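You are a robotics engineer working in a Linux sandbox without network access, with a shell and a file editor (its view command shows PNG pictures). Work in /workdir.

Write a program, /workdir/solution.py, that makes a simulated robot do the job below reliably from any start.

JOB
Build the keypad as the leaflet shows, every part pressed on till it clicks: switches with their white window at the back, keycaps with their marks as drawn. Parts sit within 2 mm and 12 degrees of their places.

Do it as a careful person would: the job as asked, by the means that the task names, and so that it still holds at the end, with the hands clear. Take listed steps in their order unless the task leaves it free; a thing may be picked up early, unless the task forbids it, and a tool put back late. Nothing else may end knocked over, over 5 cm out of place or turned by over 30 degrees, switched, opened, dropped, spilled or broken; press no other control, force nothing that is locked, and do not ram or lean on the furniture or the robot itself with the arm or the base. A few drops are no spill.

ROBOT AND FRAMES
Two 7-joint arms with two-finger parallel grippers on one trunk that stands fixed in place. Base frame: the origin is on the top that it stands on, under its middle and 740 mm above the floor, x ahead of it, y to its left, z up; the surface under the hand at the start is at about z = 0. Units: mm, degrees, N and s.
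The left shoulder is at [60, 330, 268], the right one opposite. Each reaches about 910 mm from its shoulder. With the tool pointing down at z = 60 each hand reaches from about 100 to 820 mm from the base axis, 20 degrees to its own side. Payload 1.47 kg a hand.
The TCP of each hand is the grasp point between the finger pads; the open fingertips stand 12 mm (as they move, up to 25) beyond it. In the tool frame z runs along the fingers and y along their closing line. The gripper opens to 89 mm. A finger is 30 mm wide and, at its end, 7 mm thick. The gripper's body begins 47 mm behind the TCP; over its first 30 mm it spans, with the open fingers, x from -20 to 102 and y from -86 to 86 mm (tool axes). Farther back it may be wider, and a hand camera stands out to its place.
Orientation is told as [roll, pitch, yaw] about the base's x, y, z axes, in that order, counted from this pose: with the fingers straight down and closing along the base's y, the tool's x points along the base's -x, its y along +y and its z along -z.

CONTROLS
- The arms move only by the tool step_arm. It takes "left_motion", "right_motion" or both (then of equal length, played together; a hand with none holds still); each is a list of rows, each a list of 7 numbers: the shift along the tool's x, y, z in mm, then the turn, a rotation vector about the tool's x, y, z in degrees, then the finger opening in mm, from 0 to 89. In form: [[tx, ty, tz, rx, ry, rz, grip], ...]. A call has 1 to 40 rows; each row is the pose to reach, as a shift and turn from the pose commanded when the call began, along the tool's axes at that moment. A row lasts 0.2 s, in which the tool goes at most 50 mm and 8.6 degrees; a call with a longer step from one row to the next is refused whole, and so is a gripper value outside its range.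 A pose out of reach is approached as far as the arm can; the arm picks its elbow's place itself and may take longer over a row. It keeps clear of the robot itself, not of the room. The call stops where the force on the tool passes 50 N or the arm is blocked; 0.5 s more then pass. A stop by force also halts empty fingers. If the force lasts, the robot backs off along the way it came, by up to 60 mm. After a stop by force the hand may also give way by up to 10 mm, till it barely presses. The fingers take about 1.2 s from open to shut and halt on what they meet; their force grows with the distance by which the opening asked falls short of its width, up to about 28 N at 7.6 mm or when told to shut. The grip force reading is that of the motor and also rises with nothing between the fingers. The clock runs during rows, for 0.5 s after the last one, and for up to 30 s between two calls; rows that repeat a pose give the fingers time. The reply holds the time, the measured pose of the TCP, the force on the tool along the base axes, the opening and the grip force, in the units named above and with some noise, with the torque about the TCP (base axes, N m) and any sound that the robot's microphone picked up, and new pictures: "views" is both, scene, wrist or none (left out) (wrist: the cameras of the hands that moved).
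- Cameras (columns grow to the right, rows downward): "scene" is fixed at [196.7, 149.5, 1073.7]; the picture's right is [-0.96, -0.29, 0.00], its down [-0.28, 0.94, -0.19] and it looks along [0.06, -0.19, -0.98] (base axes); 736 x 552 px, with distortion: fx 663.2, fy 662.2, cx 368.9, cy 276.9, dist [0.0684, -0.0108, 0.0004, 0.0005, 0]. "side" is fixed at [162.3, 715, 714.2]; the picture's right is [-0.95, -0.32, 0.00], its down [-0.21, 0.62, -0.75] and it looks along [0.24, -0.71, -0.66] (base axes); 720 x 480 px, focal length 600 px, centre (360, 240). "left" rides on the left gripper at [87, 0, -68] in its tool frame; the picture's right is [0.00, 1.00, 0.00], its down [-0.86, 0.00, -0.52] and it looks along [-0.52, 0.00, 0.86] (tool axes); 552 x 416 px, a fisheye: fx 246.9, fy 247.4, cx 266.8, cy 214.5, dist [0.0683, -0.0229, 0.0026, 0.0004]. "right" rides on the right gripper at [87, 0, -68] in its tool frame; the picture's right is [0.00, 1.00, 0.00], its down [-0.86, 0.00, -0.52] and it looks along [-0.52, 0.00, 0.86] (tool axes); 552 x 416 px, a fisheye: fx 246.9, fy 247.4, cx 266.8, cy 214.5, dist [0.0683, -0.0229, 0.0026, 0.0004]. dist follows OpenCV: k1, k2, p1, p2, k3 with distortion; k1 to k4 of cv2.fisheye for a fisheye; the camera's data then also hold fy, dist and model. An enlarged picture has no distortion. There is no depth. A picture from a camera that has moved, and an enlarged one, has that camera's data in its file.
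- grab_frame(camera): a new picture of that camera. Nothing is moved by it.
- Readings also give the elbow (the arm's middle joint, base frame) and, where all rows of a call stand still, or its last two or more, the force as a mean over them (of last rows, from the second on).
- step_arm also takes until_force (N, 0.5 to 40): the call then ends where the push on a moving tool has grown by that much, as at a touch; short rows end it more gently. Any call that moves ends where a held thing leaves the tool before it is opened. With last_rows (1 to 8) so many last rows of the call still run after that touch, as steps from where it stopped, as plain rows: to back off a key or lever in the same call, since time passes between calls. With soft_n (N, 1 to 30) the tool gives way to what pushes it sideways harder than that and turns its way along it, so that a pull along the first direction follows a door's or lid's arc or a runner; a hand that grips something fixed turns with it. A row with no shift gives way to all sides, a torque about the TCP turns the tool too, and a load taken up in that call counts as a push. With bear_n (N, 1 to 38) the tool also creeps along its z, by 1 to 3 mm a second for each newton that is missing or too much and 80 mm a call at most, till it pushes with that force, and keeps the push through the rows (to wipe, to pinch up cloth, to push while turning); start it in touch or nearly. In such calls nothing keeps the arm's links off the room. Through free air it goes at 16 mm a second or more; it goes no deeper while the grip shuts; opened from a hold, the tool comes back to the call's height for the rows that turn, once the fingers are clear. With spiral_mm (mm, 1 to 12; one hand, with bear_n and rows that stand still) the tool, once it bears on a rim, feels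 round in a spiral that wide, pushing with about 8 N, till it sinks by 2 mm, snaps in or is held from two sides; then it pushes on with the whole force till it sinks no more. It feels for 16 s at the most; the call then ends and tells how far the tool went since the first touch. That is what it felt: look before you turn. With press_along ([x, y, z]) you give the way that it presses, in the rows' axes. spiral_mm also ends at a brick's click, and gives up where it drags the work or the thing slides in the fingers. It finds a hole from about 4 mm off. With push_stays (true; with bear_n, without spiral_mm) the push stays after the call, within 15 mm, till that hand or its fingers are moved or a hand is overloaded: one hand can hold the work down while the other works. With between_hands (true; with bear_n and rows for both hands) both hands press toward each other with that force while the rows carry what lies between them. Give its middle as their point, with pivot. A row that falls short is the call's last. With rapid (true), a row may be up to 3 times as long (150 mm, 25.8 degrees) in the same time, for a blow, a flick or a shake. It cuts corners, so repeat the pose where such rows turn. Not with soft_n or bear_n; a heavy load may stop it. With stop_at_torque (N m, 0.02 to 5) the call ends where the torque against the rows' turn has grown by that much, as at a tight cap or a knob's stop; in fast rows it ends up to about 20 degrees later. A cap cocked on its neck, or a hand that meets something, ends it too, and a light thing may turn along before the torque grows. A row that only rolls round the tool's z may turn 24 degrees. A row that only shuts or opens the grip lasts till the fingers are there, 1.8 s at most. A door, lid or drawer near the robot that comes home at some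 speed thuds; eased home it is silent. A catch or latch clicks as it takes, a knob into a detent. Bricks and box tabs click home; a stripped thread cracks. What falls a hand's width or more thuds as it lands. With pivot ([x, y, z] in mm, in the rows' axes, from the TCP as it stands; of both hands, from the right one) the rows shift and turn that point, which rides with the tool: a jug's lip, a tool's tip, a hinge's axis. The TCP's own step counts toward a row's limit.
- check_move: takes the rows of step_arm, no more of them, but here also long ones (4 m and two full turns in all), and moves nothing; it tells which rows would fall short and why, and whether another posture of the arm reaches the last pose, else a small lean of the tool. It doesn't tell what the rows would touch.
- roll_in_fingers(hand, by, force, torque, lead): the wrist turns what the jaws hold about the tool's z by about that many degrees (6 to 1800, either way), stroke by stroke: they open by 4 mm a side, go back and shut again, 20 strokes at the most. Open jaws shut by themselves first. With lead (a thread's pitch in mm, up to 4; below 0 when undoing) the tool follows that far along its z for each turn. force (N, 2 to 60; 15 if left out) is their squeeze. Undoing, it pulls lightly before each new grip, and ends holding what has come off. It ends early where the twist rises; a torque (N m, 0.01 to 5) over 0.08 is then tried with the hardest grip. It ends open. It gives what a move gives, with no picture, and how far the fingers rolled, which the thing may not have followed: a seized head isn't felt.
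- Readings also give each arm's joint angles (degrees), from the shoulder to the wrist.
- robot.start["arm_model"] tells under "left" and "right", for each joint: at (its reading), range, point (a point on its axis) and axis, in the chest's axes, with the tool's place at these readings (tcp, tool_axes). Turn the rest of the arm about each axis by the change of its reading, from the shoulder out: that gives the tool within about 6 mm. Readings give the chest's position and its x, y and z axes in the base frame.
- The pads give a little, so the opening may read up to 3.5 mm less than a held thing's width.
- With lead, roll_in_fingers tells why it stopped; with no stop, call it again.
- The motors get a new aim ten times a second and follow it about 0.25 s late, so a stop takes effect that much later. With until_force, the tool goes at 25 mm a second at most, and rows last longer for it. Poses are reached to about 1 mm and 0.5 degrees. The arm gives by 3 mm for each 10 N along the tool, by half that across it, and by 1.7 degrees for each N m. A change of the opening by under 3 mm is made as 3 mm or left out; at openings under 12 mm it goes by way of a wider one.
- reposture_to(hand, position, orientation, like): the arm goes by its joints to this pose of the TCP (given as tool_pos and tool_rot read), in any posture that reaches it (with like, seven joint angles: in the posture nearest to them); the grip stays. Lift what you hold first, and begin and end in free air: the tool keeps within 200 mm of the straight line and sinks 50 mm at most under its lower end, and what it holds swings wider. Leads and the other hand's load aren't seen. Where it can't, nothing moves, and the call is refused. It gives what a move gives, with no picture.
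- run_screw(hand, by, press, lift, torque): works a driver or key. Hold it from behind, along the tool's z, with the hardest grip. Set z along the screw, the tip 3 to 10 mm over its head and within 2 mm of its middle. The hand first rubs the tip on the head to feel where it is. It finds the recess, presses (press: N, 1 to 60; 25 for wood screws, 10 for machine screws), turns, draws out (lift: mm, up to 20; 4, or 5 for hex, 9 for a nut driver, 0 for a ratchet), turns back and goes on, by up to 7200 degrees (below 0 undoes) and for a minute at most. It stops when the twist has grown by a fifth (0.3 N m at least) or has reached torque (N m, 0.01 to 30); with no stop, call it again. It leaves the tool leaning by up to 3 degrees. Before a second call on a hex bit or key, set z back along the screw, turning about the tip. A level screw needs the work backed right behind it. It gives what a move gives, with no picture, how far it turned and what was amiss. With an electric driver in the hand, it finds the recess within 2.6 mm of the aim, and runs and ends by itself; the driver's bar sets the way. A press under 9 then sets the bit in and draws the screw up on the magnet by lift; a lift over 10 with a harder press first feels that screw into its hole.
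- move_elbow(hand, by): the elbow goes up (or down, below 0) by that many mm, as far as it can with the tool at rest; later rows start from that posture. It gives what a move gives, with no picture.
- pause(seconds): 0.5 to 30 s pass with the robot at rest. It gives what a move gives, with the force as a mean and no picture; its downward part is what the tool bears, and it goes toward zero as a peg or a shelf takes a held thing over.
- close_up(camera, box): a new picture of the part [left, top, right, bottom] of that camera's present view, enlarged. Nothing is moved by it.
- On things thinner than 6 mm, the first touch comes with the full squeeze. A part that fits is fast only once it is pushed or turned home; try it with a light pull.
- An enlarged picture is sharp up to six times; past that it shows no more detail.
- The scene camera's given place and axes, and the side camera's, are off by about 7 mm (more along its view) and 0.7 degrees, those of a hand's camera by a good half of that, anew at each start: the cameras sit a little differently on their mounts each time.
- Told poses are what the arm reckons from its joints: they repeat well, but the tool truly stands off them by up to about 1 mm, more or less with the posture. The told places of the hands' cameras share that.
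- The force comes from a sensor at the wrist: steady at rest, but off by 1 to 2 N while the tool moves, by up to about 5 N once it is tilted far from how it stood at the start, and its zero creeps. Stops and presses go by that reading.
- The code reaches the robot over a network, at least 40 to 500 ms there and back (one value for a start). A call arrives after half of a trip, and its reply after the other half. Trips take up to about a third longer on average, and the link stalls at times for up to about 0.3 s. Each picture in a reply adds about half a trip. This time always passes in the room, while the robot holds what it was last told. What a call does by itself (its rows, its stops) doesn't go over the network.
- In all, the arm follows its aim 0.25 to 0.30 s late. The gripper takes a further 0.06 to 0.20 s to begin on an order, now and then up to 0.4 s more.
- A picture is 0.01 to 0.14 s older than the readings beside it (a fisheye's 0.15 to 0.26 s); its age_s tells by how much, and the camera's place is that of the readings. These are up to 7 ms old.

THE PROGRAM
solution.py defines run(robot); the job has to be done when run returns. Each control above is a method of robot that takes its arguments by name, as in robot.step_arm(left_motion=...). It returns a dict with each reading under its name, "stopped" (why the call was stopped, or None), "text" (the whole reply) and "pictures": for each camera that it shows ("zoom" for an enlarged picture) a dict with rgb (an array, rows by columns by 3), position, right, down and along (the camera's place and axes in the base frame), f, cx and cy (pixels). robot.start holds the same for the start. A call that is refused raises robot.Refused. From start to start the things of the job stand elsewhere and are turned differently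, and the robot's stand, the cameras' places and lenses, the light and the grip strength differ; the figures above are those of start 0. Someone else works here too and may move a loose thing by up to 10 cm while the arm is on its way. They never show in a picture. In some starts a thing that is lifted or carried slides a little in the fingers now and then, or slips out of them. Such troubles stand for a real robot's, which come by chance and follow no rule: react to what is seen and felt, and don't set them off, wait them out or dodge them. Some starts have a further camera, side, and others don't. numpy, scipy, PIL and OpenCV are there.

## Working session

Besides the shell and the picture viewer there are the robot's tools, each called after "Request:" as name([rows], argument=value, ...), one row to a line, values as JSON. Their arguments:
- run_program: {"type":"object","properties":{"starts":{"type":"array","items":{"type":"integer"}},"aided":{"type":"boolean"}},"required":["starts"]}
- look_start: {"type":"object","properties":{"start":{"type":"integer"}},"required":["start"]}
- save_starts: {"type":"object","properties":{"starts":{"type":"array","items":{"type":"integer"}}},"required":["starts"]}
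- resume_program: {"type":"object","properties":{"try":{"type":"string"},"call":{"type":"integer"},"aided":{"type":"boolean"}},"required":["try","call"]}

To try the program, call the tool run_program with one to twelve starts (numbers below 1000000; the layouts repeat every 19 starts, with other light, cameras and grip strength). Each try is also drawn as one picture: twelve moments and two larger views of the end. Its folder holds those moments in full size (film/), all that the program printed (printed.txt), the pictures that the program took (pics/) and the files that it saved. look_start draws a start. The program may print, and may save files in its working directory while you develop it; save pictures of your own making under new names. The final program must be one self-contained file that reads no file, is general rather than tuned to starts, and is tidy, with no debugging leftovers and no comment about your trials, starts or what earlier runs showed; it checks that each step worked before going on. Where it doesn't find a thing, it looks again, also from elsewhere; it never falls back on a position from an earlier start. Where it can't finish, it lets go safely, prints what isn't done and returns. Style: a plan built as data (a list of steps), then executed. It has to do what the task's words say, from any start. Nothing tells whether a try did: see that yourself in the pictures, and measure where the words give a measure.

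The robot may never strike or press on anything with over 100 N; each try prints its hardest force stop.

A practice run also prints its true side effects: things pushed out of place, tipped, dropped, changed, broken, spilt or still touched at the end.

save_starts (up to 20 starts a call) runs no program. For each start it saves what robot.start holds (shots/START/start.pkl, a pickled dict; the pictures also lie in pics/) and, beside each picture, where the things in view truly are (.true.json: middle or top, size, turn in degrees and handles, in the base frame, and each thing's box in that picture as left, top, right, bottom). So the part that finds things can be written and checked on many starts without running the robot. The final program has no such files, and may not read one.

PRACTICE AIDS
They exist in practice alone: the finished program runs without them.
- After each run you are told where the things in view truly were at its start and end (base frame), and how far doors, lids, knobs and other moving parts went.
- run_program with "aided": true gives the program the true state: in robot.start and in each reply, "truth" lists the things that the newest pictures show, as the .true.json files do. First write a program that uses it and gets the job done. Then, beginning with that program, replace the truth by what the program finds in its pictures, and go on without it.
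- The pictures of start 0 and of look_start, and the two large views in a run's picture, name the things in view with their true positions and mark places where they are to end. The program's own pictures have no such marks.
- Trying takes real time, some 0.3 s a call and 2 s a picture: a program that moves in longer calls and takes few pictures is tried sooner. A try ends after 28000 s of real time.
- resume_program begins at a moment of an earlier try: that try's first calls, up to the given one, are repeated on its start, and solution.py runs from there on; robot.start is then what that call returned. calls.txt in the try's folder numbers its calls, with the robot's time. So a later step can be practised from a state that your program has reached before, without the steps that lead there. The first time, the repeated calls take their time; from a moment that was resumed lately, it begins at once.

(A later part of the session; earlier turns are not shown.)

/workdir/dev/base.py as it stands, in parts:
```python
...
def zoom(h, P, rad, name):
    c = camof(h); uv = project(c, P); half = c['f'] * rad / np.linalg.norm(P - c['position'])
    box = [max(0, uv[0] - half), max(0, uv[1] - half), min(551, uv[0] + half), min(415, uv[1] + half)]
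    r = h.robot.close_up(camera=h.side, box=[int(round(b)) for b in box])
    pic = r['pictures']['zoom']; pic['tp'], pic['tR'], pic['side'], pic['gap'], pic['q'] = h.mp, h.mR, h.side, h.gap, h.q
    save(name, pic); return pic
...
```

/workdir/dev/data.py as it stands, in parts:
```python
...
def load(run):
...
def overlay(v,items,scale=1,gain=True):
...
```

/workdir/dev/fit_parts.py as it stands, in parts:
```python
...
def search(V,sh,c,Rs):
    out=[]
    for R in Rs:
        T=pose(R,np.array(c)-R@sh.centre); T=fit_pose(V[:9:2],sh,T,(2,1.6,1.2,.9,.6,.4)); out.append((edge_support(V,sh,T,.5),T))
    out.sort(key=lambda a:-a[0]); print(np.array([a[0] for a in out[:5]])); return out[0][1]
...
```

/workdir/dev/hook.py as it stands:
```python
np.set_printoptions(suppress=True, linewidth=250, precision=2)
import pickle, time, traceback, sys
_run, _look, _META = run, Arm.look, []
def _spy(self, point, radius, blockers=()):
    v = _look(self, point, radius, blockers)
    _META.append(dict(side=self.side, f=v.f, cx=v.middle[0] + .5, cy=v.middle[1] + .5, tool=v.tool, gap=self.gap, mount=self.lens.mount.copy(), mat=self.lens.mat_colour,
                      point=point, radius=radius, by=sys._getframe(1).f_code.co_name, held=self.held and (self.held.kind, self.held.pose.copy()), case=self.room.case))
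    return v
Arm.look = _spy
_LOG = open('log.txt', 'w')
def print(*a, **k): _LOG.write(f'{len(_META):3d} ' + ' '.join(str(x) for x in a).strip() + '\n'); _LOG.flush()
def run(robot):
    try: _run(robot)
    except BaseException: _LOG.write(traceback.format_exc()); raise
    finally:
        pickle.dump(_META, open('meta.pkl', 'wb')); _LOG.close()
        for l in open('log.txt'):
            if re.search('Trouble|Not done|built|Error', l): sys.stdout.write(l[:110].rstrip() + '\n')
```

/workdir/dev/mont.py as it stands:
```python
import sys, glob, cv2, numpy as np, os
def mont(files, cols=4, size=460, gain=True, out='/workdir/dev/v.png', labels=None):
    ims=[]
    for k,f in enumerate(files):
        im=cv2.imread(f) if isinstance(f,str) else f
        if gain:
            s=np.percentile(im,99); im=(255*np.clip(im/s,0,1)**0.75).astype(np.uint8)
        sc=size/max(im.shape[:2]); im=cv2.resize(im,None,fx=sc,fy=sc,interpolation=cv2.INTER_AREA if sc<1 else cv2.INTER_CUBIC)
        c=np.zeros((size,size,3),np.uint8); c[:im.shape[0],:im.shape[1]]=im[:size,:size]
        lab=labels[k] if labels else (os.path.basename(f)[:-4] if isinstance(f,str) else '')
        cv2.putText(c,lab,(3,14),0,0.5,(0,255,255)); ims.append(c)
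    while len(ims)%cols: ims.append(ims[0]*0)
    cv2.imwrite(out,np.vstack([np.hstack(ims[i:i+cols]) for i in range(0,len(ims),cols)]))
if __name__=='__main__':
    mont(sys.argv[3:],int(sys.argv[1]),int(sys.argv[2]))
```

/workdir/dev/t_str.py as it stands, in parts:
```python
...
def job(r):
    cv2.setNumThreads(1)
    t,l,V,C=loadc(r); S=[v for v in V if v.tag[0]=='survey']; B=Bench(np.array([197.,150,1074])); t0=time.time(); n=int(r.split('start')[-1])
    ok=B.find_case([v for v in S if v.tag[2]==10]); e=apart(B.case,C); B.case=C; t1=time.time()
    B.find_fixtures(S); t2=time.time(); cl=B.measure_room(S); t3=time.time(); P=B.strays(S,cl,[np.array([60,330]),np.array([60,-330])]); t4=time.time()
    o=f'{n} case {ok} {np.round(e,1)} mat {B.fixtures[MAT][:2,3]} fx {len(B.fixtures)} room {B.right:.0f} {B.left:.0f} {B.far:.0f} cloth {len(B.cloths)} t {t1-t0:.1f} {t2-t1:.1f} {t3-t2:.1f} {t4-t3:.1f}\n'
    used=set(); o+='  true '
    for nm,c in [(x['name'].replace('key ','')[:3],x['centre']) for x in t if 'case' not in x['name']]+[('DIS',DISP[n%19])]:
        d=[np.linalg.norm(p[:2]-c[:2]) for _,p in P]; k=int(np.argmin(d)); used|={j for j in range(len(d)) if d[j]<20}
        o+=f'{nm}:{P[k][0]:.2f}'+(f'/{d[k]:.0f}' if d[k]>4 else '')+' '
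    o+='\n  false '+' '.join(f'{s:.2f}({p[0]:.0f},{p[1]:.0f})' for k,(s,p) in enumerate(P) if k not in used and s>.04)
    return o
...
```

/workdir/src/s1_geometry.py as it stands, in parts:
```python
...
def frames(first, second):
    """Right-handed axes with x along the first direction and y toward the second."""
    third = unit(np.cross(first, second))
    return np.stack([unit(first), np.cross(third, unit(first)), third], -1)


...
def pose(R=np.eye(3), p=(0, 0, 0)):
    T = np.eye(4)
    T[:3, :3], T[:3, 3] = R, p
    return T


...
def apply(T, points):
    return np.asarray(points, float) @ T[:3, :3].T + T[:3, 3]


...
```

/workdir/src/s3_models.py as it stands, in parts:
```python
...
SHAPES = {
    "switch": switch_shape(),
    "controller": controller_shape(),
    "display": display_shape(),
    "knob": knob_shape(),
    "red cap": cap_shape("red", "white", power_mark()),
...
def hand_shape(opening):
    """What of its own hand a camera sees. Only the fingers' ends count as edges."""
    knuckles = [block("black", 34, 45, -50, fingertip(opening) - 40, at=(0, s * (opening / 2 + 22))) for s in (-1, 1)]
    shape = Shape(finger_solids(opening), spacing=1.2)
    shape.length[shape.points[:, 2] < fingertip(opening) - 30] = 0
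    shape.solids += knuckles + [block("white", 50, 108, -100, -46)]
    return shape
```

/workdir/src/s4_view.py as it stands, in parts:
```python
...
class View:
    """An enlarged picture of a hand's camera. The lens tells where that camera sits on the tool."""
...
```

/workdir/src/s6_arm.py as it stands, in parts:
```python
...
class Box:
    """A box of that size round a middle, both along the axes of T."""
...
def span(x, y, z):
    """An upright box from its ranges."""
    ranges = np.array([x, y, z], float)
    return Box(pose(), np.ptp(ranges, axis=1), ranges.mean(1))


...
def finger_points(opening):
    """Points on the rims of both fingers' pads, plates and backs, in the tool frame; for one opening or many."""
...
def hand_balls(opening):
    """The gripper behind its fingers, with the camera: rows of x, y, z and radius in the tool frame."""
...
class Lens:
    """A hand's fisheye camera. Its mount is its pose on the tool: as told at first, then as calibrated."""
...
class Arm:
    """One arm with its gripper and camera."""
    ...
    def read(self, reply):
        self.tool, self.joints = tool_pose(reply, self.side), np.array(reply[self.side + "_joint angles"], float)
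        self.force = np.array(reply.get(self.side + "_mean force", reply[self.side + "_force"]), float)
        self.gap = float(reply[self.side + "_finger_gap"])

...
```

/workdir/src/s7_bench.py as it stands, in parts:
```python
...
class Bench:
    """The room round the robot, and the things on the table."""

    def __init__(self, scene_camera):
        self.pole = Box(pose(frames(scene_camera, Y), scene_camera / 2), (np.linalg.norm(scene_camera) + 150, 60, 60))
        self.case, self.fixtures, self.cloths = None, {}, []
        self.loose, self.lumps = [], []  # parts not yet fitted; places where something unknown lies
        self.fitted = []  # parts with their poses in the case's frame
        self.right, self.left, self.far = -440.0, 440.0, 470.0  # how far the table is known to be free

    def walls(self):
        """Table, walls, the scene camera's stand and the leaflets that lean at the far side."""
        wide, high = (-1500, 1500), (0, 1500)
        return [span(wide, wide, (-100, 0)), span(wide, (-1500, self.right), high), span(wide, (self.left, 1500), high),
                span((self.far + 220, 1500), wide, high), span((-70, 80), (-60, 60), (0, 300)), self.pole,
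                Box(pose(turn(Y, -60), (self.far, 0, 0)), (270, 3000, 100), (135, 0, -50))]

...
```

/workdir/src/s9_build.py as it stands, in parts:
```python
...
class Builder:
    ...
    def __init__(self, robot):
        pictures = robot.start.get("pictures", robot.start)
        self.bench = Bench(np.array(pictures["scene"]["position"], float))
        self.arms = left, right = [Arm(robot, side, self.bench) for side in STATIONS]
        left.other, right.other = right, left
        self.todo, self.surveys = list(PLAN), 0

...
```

```bash
cd /workdir; python - <<'E'
t=open('dev/hook.py').read()
t=t.replace("""        for l in open('log.txt'):
            if re.search('Trouble|Not done|built|Error', l): sys.stdout.write(l[:110].rstrip() + '\\n')
""","""        L = open('log.txt').readlines()
        for l in [l for l in L if 'Trouble' in l][:4] + [l for l in L if re.search('Not done|built|Error', l)][:1]: sys.stdout.write(l[:90].rstrip() + '\\n')
""")
open('dev/hook.py','w').write(t)
E
head -4 runs/016_start10/log.txt; cut -c1-170 runs/016_start17/log.txt | awk 'NR<=85'; grep -n -B7 -m2 Trouble runs/016_start17/log.txt | cut -c1-170
```

```text
 15 calibrated right 4 0.14 [359.11 -41.78  29.56] -89.66 0.13
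 16 calibrated left 0 inf [359.11 -41.78  30.  ] -89.66 0.0
 17 calibrated left 0 inf [359.11 -41.78  30.  ] -89.66 0.0
 19 calibrated left 1 inf [359.11 -41.78  30.  ] -89.66 0.0
 15 calibrated right 4 0.41 [357.08 -41.04  29.1 ] -89.82 0.3
 20 calibrated left 4 0.1 [358.54 -40.12  29.94] -89.68 0.13
 20 room -634.5 556.5 532.5 3 [(np.float64(0.97), 388.0, 270.0), (np.float64(0.93), 290.0, -326.0), (np.float64(0.93), 428.0, -360.0), (np.float64(0.92), 474.0, -158.0), 
 23 inspect left 3 [388.5 270.   13. ] controller 0.81 [386.91 268.08  15.83] 0.71 45.57
 26 inspect left 3 [385.5 222.   13. ] switch 0.78 [385.43 221.92  16.11] 0.22 152.32
 29 inspect left 3 [220.5 148.5  13. ] switch 0.83 [221.5  147.87  16.04] 0.28 -111.91
 32 inspect left 3 [487.5  88.5  13. ] display 0.88 [494.82  85.94  12.48] 30.62 159.93
 35 inspect left 3 [273.   79.5  13. ] switch 0.81 [273.73  78.28  15.98] 0.23 -94.46
 38 inspect left 3 [408.   64.5  13. ] switch 0.79 [407.84  64.14  15.96] 0.21 128.55
 41 inspect right 3 [ 258. -135.   13.] white cap 0.57 [ 259.09 -134.72    8.46] 0.49 94.64
 44 inspect right 3 [ 358.5 -147.    13. ] grey cap 0.78 [ 357.86 -146.94    8.25] 0.52 25.69
 47 inspect right 3 [ 474.  -157.5   13. ] knob 0.71 [ 473.05 -157.25    7.99] 1.24 167.56
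 50 inspect right 3 [ 342.  -217.5   13. ] red cap 0.63 [ 342.96 -216.7     9.51] 1.24 -165.25
 53 inspect right 3 [ 255.  -253.5   13. ] green cap 0.63 [ 252.82 -252.15    9.1 ] 1.32 -1.13
 56 inspect right 3 [ 421.5 -276.    13. ] blue cap 0.77 [ 423.47 -275.77    7.62] 1.76 -47.68
 59 inspect right 3 [ 289.5 -325.5   13. ] yellow cap 0.67 [ 290.75 -325.25    7.05] 0.68 142.67
 62 inspect right 3 [ 427.5 -360.    13. ] knob 0.66 [ 429.24 -355.97    6.94] 1.42 152.16
 65 inspect left 3 [352.5 163.5  23. ] switch 0.83 [352.32 165.01  18.1 ] 0.31 0.31
 68 inspect right 3 [ 357.  -121.5   13. ] grey cap 0.75 [ 346.89 -116.47   10.82] 66.67 90.71
 71 inspect left 3 [279.  214.5  23. ] switch 0.83 [281.88 214.74  18.09] 0.24 0.28
 71 ==== step switch (-51.05, 2.0, 0.0)
 71 pick left switch [407.85  64.14  17.11] 0.21 2.64 14.3 [0.   0.   2.03] [ 0.  0. -1.]
 73 refit 0.86 [-0.12 -0.27 -0.14  0.21  0.5  -0.19]
 73 arrived [-0.   -0.25  0.45  0.01 -0.05 -0.05] [ 0.3 -0.3 -0.2]
 73 shut [-0.3  -0.37 -0.55  0.01 -0.05 -0.05] 14.0 14.3 [ 0.05 -0.01 -0.4 ]
 74 held 14.0 [-0.01 -0.03  0.34  0.36 -2.   -0.66] 0.85
 75 case 1 [-0.23  0.09  0.26  0.06  0.03 -0.06] 30.26 0.78
 76 held 14.0 [ 0.04 -0.04 -0.   -0.39 -0.25  0.3 ] 0.84
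 77 case 2 [ 0.1  -0.09 -0.27  0.05 -0.07 -0.02] 30.0 0.8
 77 peck [0. 0.] [-0.03 -0.17] [-0.24  0.03] 3.01 [-0.04 -0.45  0.13]
 77 press 0.0 0.0 [0. 0. 0.]
 77 press 0.8 1.02 [-0.2 -0.  -0. ]
 77 press 0.9 2.52 [-0.51  0.24 -0.  ]
 77 press 0.9 4.72 [-1.17  1.04 -0.  ]
 77 press 1.0 7.16 [-2.11  1.92 -0.  ]
 77 press 1.0 9.46 [-2.89  2.78 -0.01]
 77 press 1.1 10.36 [-1.73  1.91 -0.  ]
 77 pressed True 1.7 [-2.29  2.51 12.29]
 77 height 0.31 [ 0.16 -0.17]
 78 seated [-0.01  0.12  0.37  0.19 -0.1   0.47] 0.85
 78 ==== step switch (-32.0, 2.0, 0.0)
 78 pick left switch [273.73  78.28  17.13] 0.23 2.73 14.38 [4.5  0.   1.53] [ 0.  0. -1.]
 80 refit 0.85 [ 0.13 -0.05  0.07  0.11  0.01 -0.07]
 80 arrived [ 0.04  0.03 -0.04  0.18 -0.04 -0.03] [ 0.5 -0.2 -0.3]
 80 shut [ 0.04  0.03 -0.04  0.18 -0.04 -0.03] 14.0 14.38 [ 0.37 -0.18 -0.2 ]
 81 held 14.0 [ 0.   -0.11 -0.26  0.14 -0.31 -0.12] 0.83
 82 case 1 [ 0.47  0.03 -0.16  0.02 -0.02  0.07] 29.83 0.72
 83 held 14.0 [-0.02 -0.03  0.01 -0.25  0.03 -0.29] 0.84
 84 case 2 [-0.17 -0.05 -0.04 -0.01 -0.09  0.03] 29.79 0.72
 84 peck [0. 0.] [0.1 0.2] [-0.18 -0.71] 4.07 [-0.17  0.65 -0.71]
 84 peck [0.55 0.  ] [ 0.8  -0.09] [-0.09 -0.01] 2.27 [-0.14  0.07 -0.21]
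 84 press 0.0 0.0 [0. 0. 0.]
 84 press 0.8 0.16 [ 0.04  0.1  -0.  ]
 84 press 0.9 1.96 [-0.13  0.3  -0.  ]
 84 press 1.0 4.43 [-0.61  0.82 -0.  ]
 84 press 1.0 4.74 [-0.69  0.83 -0.  ]
 84 press 1.0 6.36 [-1.29  0.3  -0.  ]
 84 press 1.1 9.85 [-1.42  1.63 -0.01]
 84 press 1.1 10.05 [-1.1   1.71 -0.01]
 84 pressed True 2.1 [-1.51  2.19 11.07]
 84 height 0.27 [-0.28  0.18]
 85 seated [-0.13  0.08  0.85 -0.08 -0.14  0.14] 0.82
 85 ==== step switch (-12.95, 2.0, 0.0)
 85 pick left switch [281.88 214.74  19.24] 0.24 3.42 14.3 [6.   0.   2.03] [ 0.  0. -1.]
 87 refit 0.79 [ 0.58 -0.3  -0.24 -0.43 -1.69  0.07]
 87 arrived [-0.1  -0.29 -0.16  0.09  0.18  0.25] [ 0.1 -0.2 -0.4]
 87 shut [ 0.   -0.49 -0.16  0.09  0.18  0.25] 14.4 14.3 [ 0.11  0.   -0.36]
 88 held 14.4 [ 0.13 -0.01  0.59  1.28 -0.05 -1.02] 0.82
 89 case 1 [-0.13  0.07 -0.12  0.02  0.07 -0.07] 29.67 0.71
 90 held 14.0 [ 0.03 -0.   -0.08  0.04  0.8   0.16] 0.85
 91 case 2 [ 0.09 -0.03 -0.04  0.02  0.08 -0.  ] 29.63 0.74
 91 peck [0. 0.] [-0.03 -0.08] [ 0.17 -0.08] 3.31 [ 0.13 -0.01  0.03]
 91 press 0.0 0.0 [0. 0. 0.]
 91 press 0.5 2.23 [-0.24  0.47 -0.  ]
 91 press 0.5 4.81 [-1.06  1.32 -0.  ]
 91 press 0.5 6.29 [-1.53  0.82 -0.  ]
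 91 press 0.5 8.3 [-2.14  1.48 -0.01]
 91 press 0.5 9.93 [-1.49  2.25 -0.  ]
 91 press 0.6 11.79 [-1.97  2.95 -0.01]
 91 pressed True 1.4 [-2.25  1.86 11.92]
 91 height 0.4 [-0.13  0.11]
 92 seated [-0.05 -0.06  1.14 -0.06 -0.07  0.34] 0.83
 92 ==== step switch (-51.05, -40.9, 0.0)
 92 pick left switch [352.32 165.    19.25] 0.31 2.74 14.3 [0.   0.   2.03] [ 0.  0. -1.]
 94 refit 0.78 [ 0.16 -0.45 -0.16 -0.15 -0.17  0.06]
144-118 pressed True 2.8 [-1.16 -1.19  9.05]
145-119 seated [-0.56 -0.01  1.29 -0.15 -0.01  0.11] 0.8
146-119 ==== step switch (-12.95, -40.9, 0.0)
147-119 pick right switch [385.42 221.92  17.26] 0.22 4.46 14.04 [4.5  0.   3.53] [ 0.  0. -1.]
148-121 refit 0.79 [-0.26  1.29 -2.02  0.33  0.77 -0.04]
149-121 arrived [ 0.25 -0.2   0.34  0.09 -0.14 -0.02] [0.8 0.1 0.6]
150-121 shut [ 0.2  -0.28  0.24  0.09 -0.14 -0.02] 9.5 14.04 [1.23 0.51 2.63]
151:121 Trouble: the fingers didn't shut on the switch as they should.
152-131 room -633.0 556.5 532.5 3 [(np.float64(0.97), 388.0, 268.0), (np.float64(0.94), 291.0, -327.0), (np.float64(0.94), 429.0, -360.0), (np.float64(0.92), 474.0, -159.
153-134 inspect left 3 [388.5 226.5  13. ] switch 0.85 [387.39 225.74  15.48] 33.11 152.38
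154-134 ==== step switch (-12.95, -40.9, 0.0)
155-134 pick left switch [387.68 226.3   16.45] 33.11 5.58 14.38 [4.5  0.   1.53] [ 0.  0. -1.]
156-136 refit 0.85 [-0.28  0.03 -0.46 -0.01 -0.06  0.2 ]
157-136 arrived [-0.41 -0.33 -8.5  -0.2  -0.09  0.08] [ 0.2 -0.4  1.4]
158:136 Trouble: the fingers met something at the switch.
```

```bash
cd /workdir; ls runs/016_start17/pics | head -3; ls runs/016_start17/pics | wc -l; ls runs/016_start17/film; sed -n '159,175p' runs/016_start17/log.txt | cut -c1-150; cat > dev/rr.py <<'E'
from data import *
from s9_build import *
def runviews(run):
    M=pickle.load(open(run+'/meta.pkl','rb')); F=sorted(glob.glob(run+'/pics/*zoom.png'),key=lambda f:int(f.split('/')[-1].split('_')[0]))
    def get(k):   # k = number in the log (1-based count of pictures taken)
        m=M[k-1]; l=Lens.__new__(Lens); l.mount=m['mount']; l.mat_colour=m['mat']
        v=View(dict(rgb=np.ascontiguousarray(cv2.imread(F[k-1])[...,::-1]),f=m['f'],cx=m['cx'],cy=m['cy']),m['tool'],l,[(hand_shape(m['gap']),m['tool'])]); v.meta=m; return v
    return M,get
if __name__=='__main__':
    run=glob.glob('/workdir/runs/'+sys.argv[1]+'*')[0]; M,get=runviews(run); ks=[int(a) for a in sys.argv[2:]]; ims=[]
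    for k in ks:
        v=get(k); m=v.meta; it=[(SHAPES[m['held'][0]],v.tool@m['held'][1])] if m['held'] and m['by']=='measure_held' else []
        ims.append(overlay(v,it))
    mont(ims,min(4,len(ks)),380,False,labels=[f"{k} {M[k-1]['side']} {M[k-1]['by']}" for k in ks])
E
cd dev; python rr.py 016_start17 120 121 135 136; python - <<'E'
import pickle
for l in range(19): print(pickle.load(open(f'/workdir/shots/{l}/start.pkl','rb'))['pictures']['scene']['position'],end=' ')
E
```

```text
000_left.json
000_left.png
000_right.json
400
00_0s.png
01_46s.png
02_90s.png
03_133s.png
04_202s.png
05_283s.png
06_438s.png
07_602s.png
08_783s.png
09_922s.png
10_1082s.png
11_1225s.png
146 room -636.0 558.0 532.5 3 [(np.float64(0.96), 388.0, 270.0), (np.float64(0.93), 291.0, -327.0), (np.float64(0.93), 429.0, -360.0), (np.float64(0.9
149 inspect left 3 [387.  226.5  13. ] switch 0.83 [387.48 225.58  15.13] 32.96 152.61
149 ==== step switch (-12.95, -40.9, 0.0)
149 pick left switch [387.76 226.13  16.09] 32.96 5.35 14.38 [4.5  0.   1.53] [ 0.  0. -1.]
151 refit 0.86 [-0.01  0.21 -0.11  0.09 -0.34  0.13]
151 arrived [-1.03 -0.69 -8.91  0.15 -0.11  0.11] [ 0.5 -0.2  1.6]
151 Trouble: the fingers met something at the switch.
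161 room -613.5 558.0 531.0 3 [(np.float64(0.96), 390.0, 270.0), (np.float64(0.93), 429.0, -358.0), (np.float64(0.93), 291.0, -327.0), (np.float64(0.9
164 inspect left 3 [387.  226.5  13. ] switch 0.84 [387.36 225.76  15.51] 32.78 152.54
164 ==== step switch (-12.95, -40.9, 0.0)
164 pick left switch [387.65 226.31  16.48] 32.78 5.65 14.38 [4.5  0.   1.53] [ 0.  0. -1.]
166 refit 0.86 [ 0.27 -0.04 -0.4   0.51  0.21  0.12]
166 arrived [ 0.1   0.01 -9.12  0.19 -0.11  0.11] [ 0.2 -0.4  1.5]
166 Trouble: the fingers met something at the switch.
176 room -636.0 556.5 532.5 3 [(np.float64(0.96), 390.0, 270.0), (np.float64(0.94), 291.0, -327.0), (np.float64(0.93), 429.0, -360.0), (np.float64(0.9
179 inspect left 3 [388.5 226.5  13. ] switch 0.84 [387.33 225.5   15.37] 32.9 152.48
179 ==== step switch (-12.95, -40.9, 0.0)
[ 196.7  149.5 1073.7] [-123.1   21.9 1046.9] [ -76.5   13.5 1040.3] [-129.    53.8 1011.4] [ 128.3   -6.3 1101. ] [ 346.5 1011.2  448.2] [ -49.    50.7 1048.7] [ -92.8   -4.3 1009.8] [-90.2  -3.  783.7] [172.  836.3 631.9] [280.  754.8 661.1] [ -92.2   15.2 1054.5] [350.1 819.5 646.9] [ -91.2   17.8 1044.8] [  16.9   71.7 1071.5] [213.9 711.4 673.9] [  35.3 -235.1 1020.2] [ -85.2  -21.8 1023.5] [ 59.2 889.2 715. ] 
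```

View /workdir/dev/v.png

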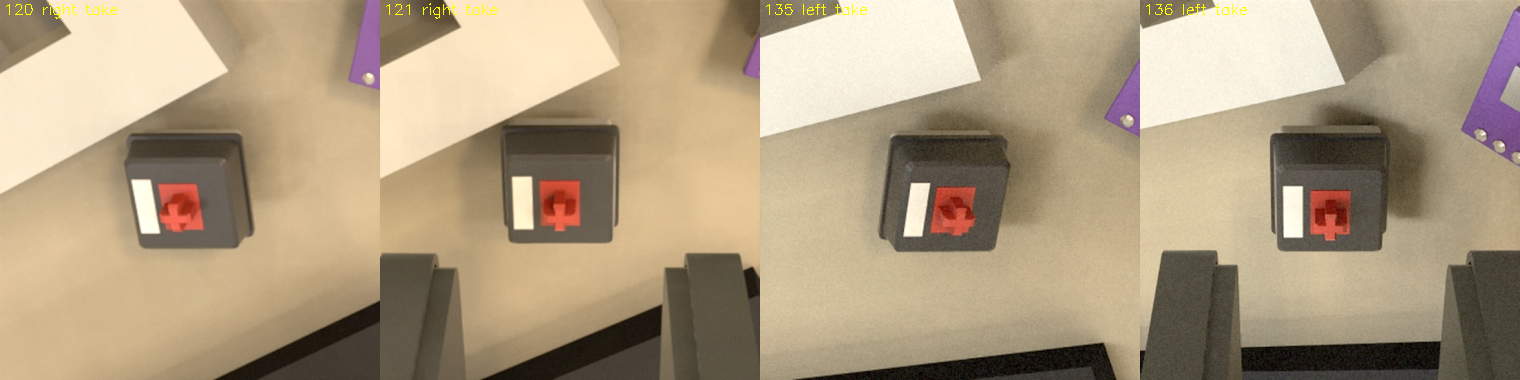

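View /workdir/runs/016_start17/film.png

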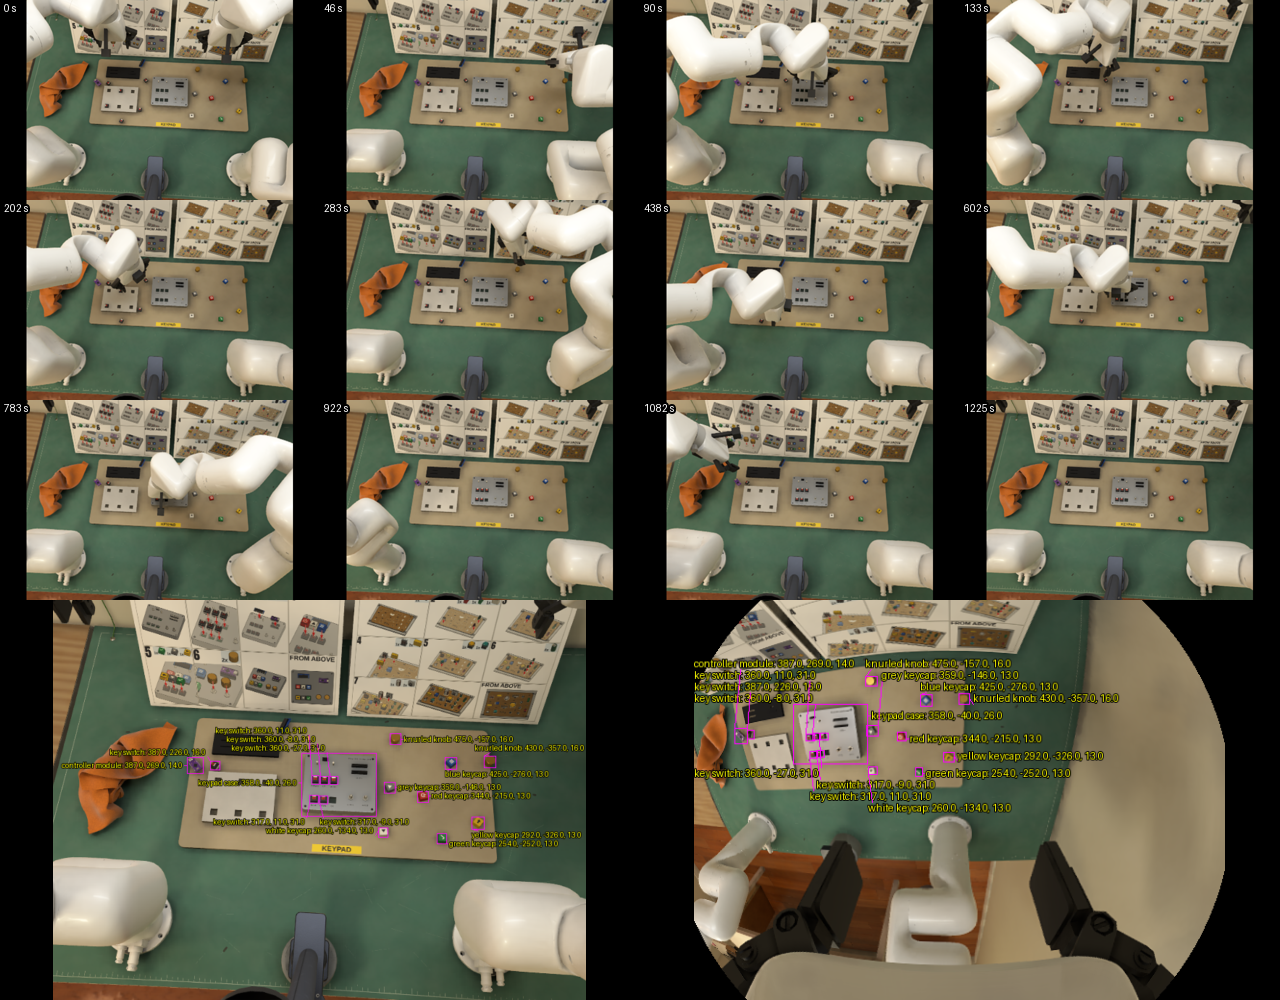

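```bash
cd /workdir; python - <<'E'
p='/workdir/src/s7_bench.py'; t=open(p).read()
t=t.replace('''    def __init__(self, scene_camera):
        self.pole = Box(pose(frames(scene_camera, Y), scene_camera / 2), (np.linalg.norm(scene_camera) + 150, 60, 60))
''','''    def __init__(self):
''').replace("span((-70, 80), (-60, 60), (0, 300)), self.pole,","span((-70, 80), (-60, 60), high),").replace("the scene camera's stand","the post between the arms")
open(p,'w').write(t)
for f in ('dev/t_grip.py','dev/t_str.py'):
    t=open(f).read().replace('Bench(np.array([197.,150,1074]))','Bench()'); open(f,'w').write(t)
p='/workdir/src/s9_build.py'; t=open(p).read()
t=t.replace('''        pictures = robot.start.get("pictures", robot.start)
        self.bench = Bench(np.array(pictures["scene"]["position"], float))
''','''        self.bench = Bench()
''')
open(p,'w').write(t)
t=open('dev/hook.py').read()
t=t.replace("_LOG = open","""_took = Arm.took
def _spy2(self, reply, aim):
    odd = [l for l in reply['text'].splitlines() if not re.match(r'(left|right)_|time_s|chest|heard: snap$|pictures?|$', l)]
    if odd or reply['stopped']: print('REPLY', self.side, round(reply['time_s']), reply['stopped'], odd)
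    return _took(self, reply, aim)
Arm.took = _spy2
_LOG = open""")
open('dev/hook.py','w').write(t)
E
cd dev; python - <<'E'
from rr import *
M,get=runviews('/workdir/runs/016_start17')
for k in (121,136):
    T=M[k-1]['tool']; G=T@pose(p=38*Z); print(G); b=hand_balls(20.4); P=apply(G,b[:,:3]); print(np.c_[P,P[:,2]-b[:,3]][np.argsort(P[:,2]-b[:,3])[:4]]); f=apply(G,finger_points(20.4)); print(f[np.argsort(f[:,2])[:3]])
E
grep -n -B2 -A6 ' 9[3-4][0-9]\.[0-9] s' ../runs/016_start17/calls.txt | sed -n 1,3p; awk '/close_up/{n++; if(n==136) print}' ../runs/016_start17/calls.txt
```

```text
[[ -0.89   0.46   0.01 380.81]
 [  0.46   0.89   0.   224.01]
 [ -0.     0.01  -1.    44.8 ]
 [  0.     0.     0.     1.  ]]
[[371.29 206.06  68.69  51.69]
 [390.07 241.83  68.91  51.91]
 [363.31 190.96  82.61  68.61]
 [397.89 256.84  82.99  68.99]]
[[362.2  214.62  19.28]
 [365.92 212.67  19.29]
 [364.48 218.96  19.3 ]]
[[ -0.89   0.39  -0.25 389.77]
 [  0.46   0.74  -0.48 241.29]
 [ -0.    -0.54  -0.84  37.79]
 [  0.     0.     0.     1.  ]]
[[403.62 267.9   46.97  29.97]
 [413.72 287.3   49.49  35.49]
 [423.24 305.58  52.93  39.93]
 [387.96 237.81  68.92  51.92]]
[[397.13 238.1    7.19]
 [393.58 239.95   7.19]
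 [390.03 241.79   7.19]]
634-634 928.8 s reposture_to
635-635 929.9 s step_arm
636:636 930.1 s close_up
607 880.8 s close_up
```

```bash
cd /workdir; ls; ls src dev runs | head -120; wc -l src/*.py
```

```text
dev
pics
runs
shots
solution.py
src
start0
dev:
ba0.py
base.py
build.py
cam.py
corr.pkl
corrL36.npy
data.py
dispT.pkl
fit_case.py
fit_case_model.py
fit_parts.py
fp2.py
fp3.py
fp4.py
fp5.py
grip.py
he_left36.npy
hook.py
lab.pkl
lay.py
lk.py
lk2.py
lk3.py
m0.png
m1.png
m2.png
m3.png
m4.png
mdl.py
mont.py
mounts.pkl
rec.pkl
rr.py
swT.pkl
t1.py
t2.py
t_cal.py
t_col.py
t_fing.py
t_fing2.py
t_grip.py
t_ik.py
t_lab.py
t_learn.py
t_plot.py
t_reach.py
t_reach2.py
t_rec.py
t_str.py
t_sur.py
v.png
v1.png
x1.py
x2.py
x3.py

runs:
002_start10
003_start17
004_start17
005_start36
006_start36
007_start36
008_start1
008_start12
008_start7
009_start36
010_start36
011_start36
012_start36
013_start37
014_start39
014_start42
014_start46
015_start57
015_start58
015_start59
015_start61
015_start62
015_start63
015_start64
015_start65
015_start69
015_start73
016_start10
016_start17

src:
s1_geometry.py
s2_shape.py
s3_models.py
s4_view.py
s5_find.py
s6_arm.py
s7_bench.py
s8_grips.py
s9_build.py
    89 src/s1_geometry.py
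   147 src/s2_shape.py
   115 src/s3_models.py
   176 src/s4_view.py
   282 src/s5_find.py
   395 src/s6_arm.py
   141 src/s7_bench.py
   188 src/s8_grips.py
   422 src/s9_build.py
  1955 total
```

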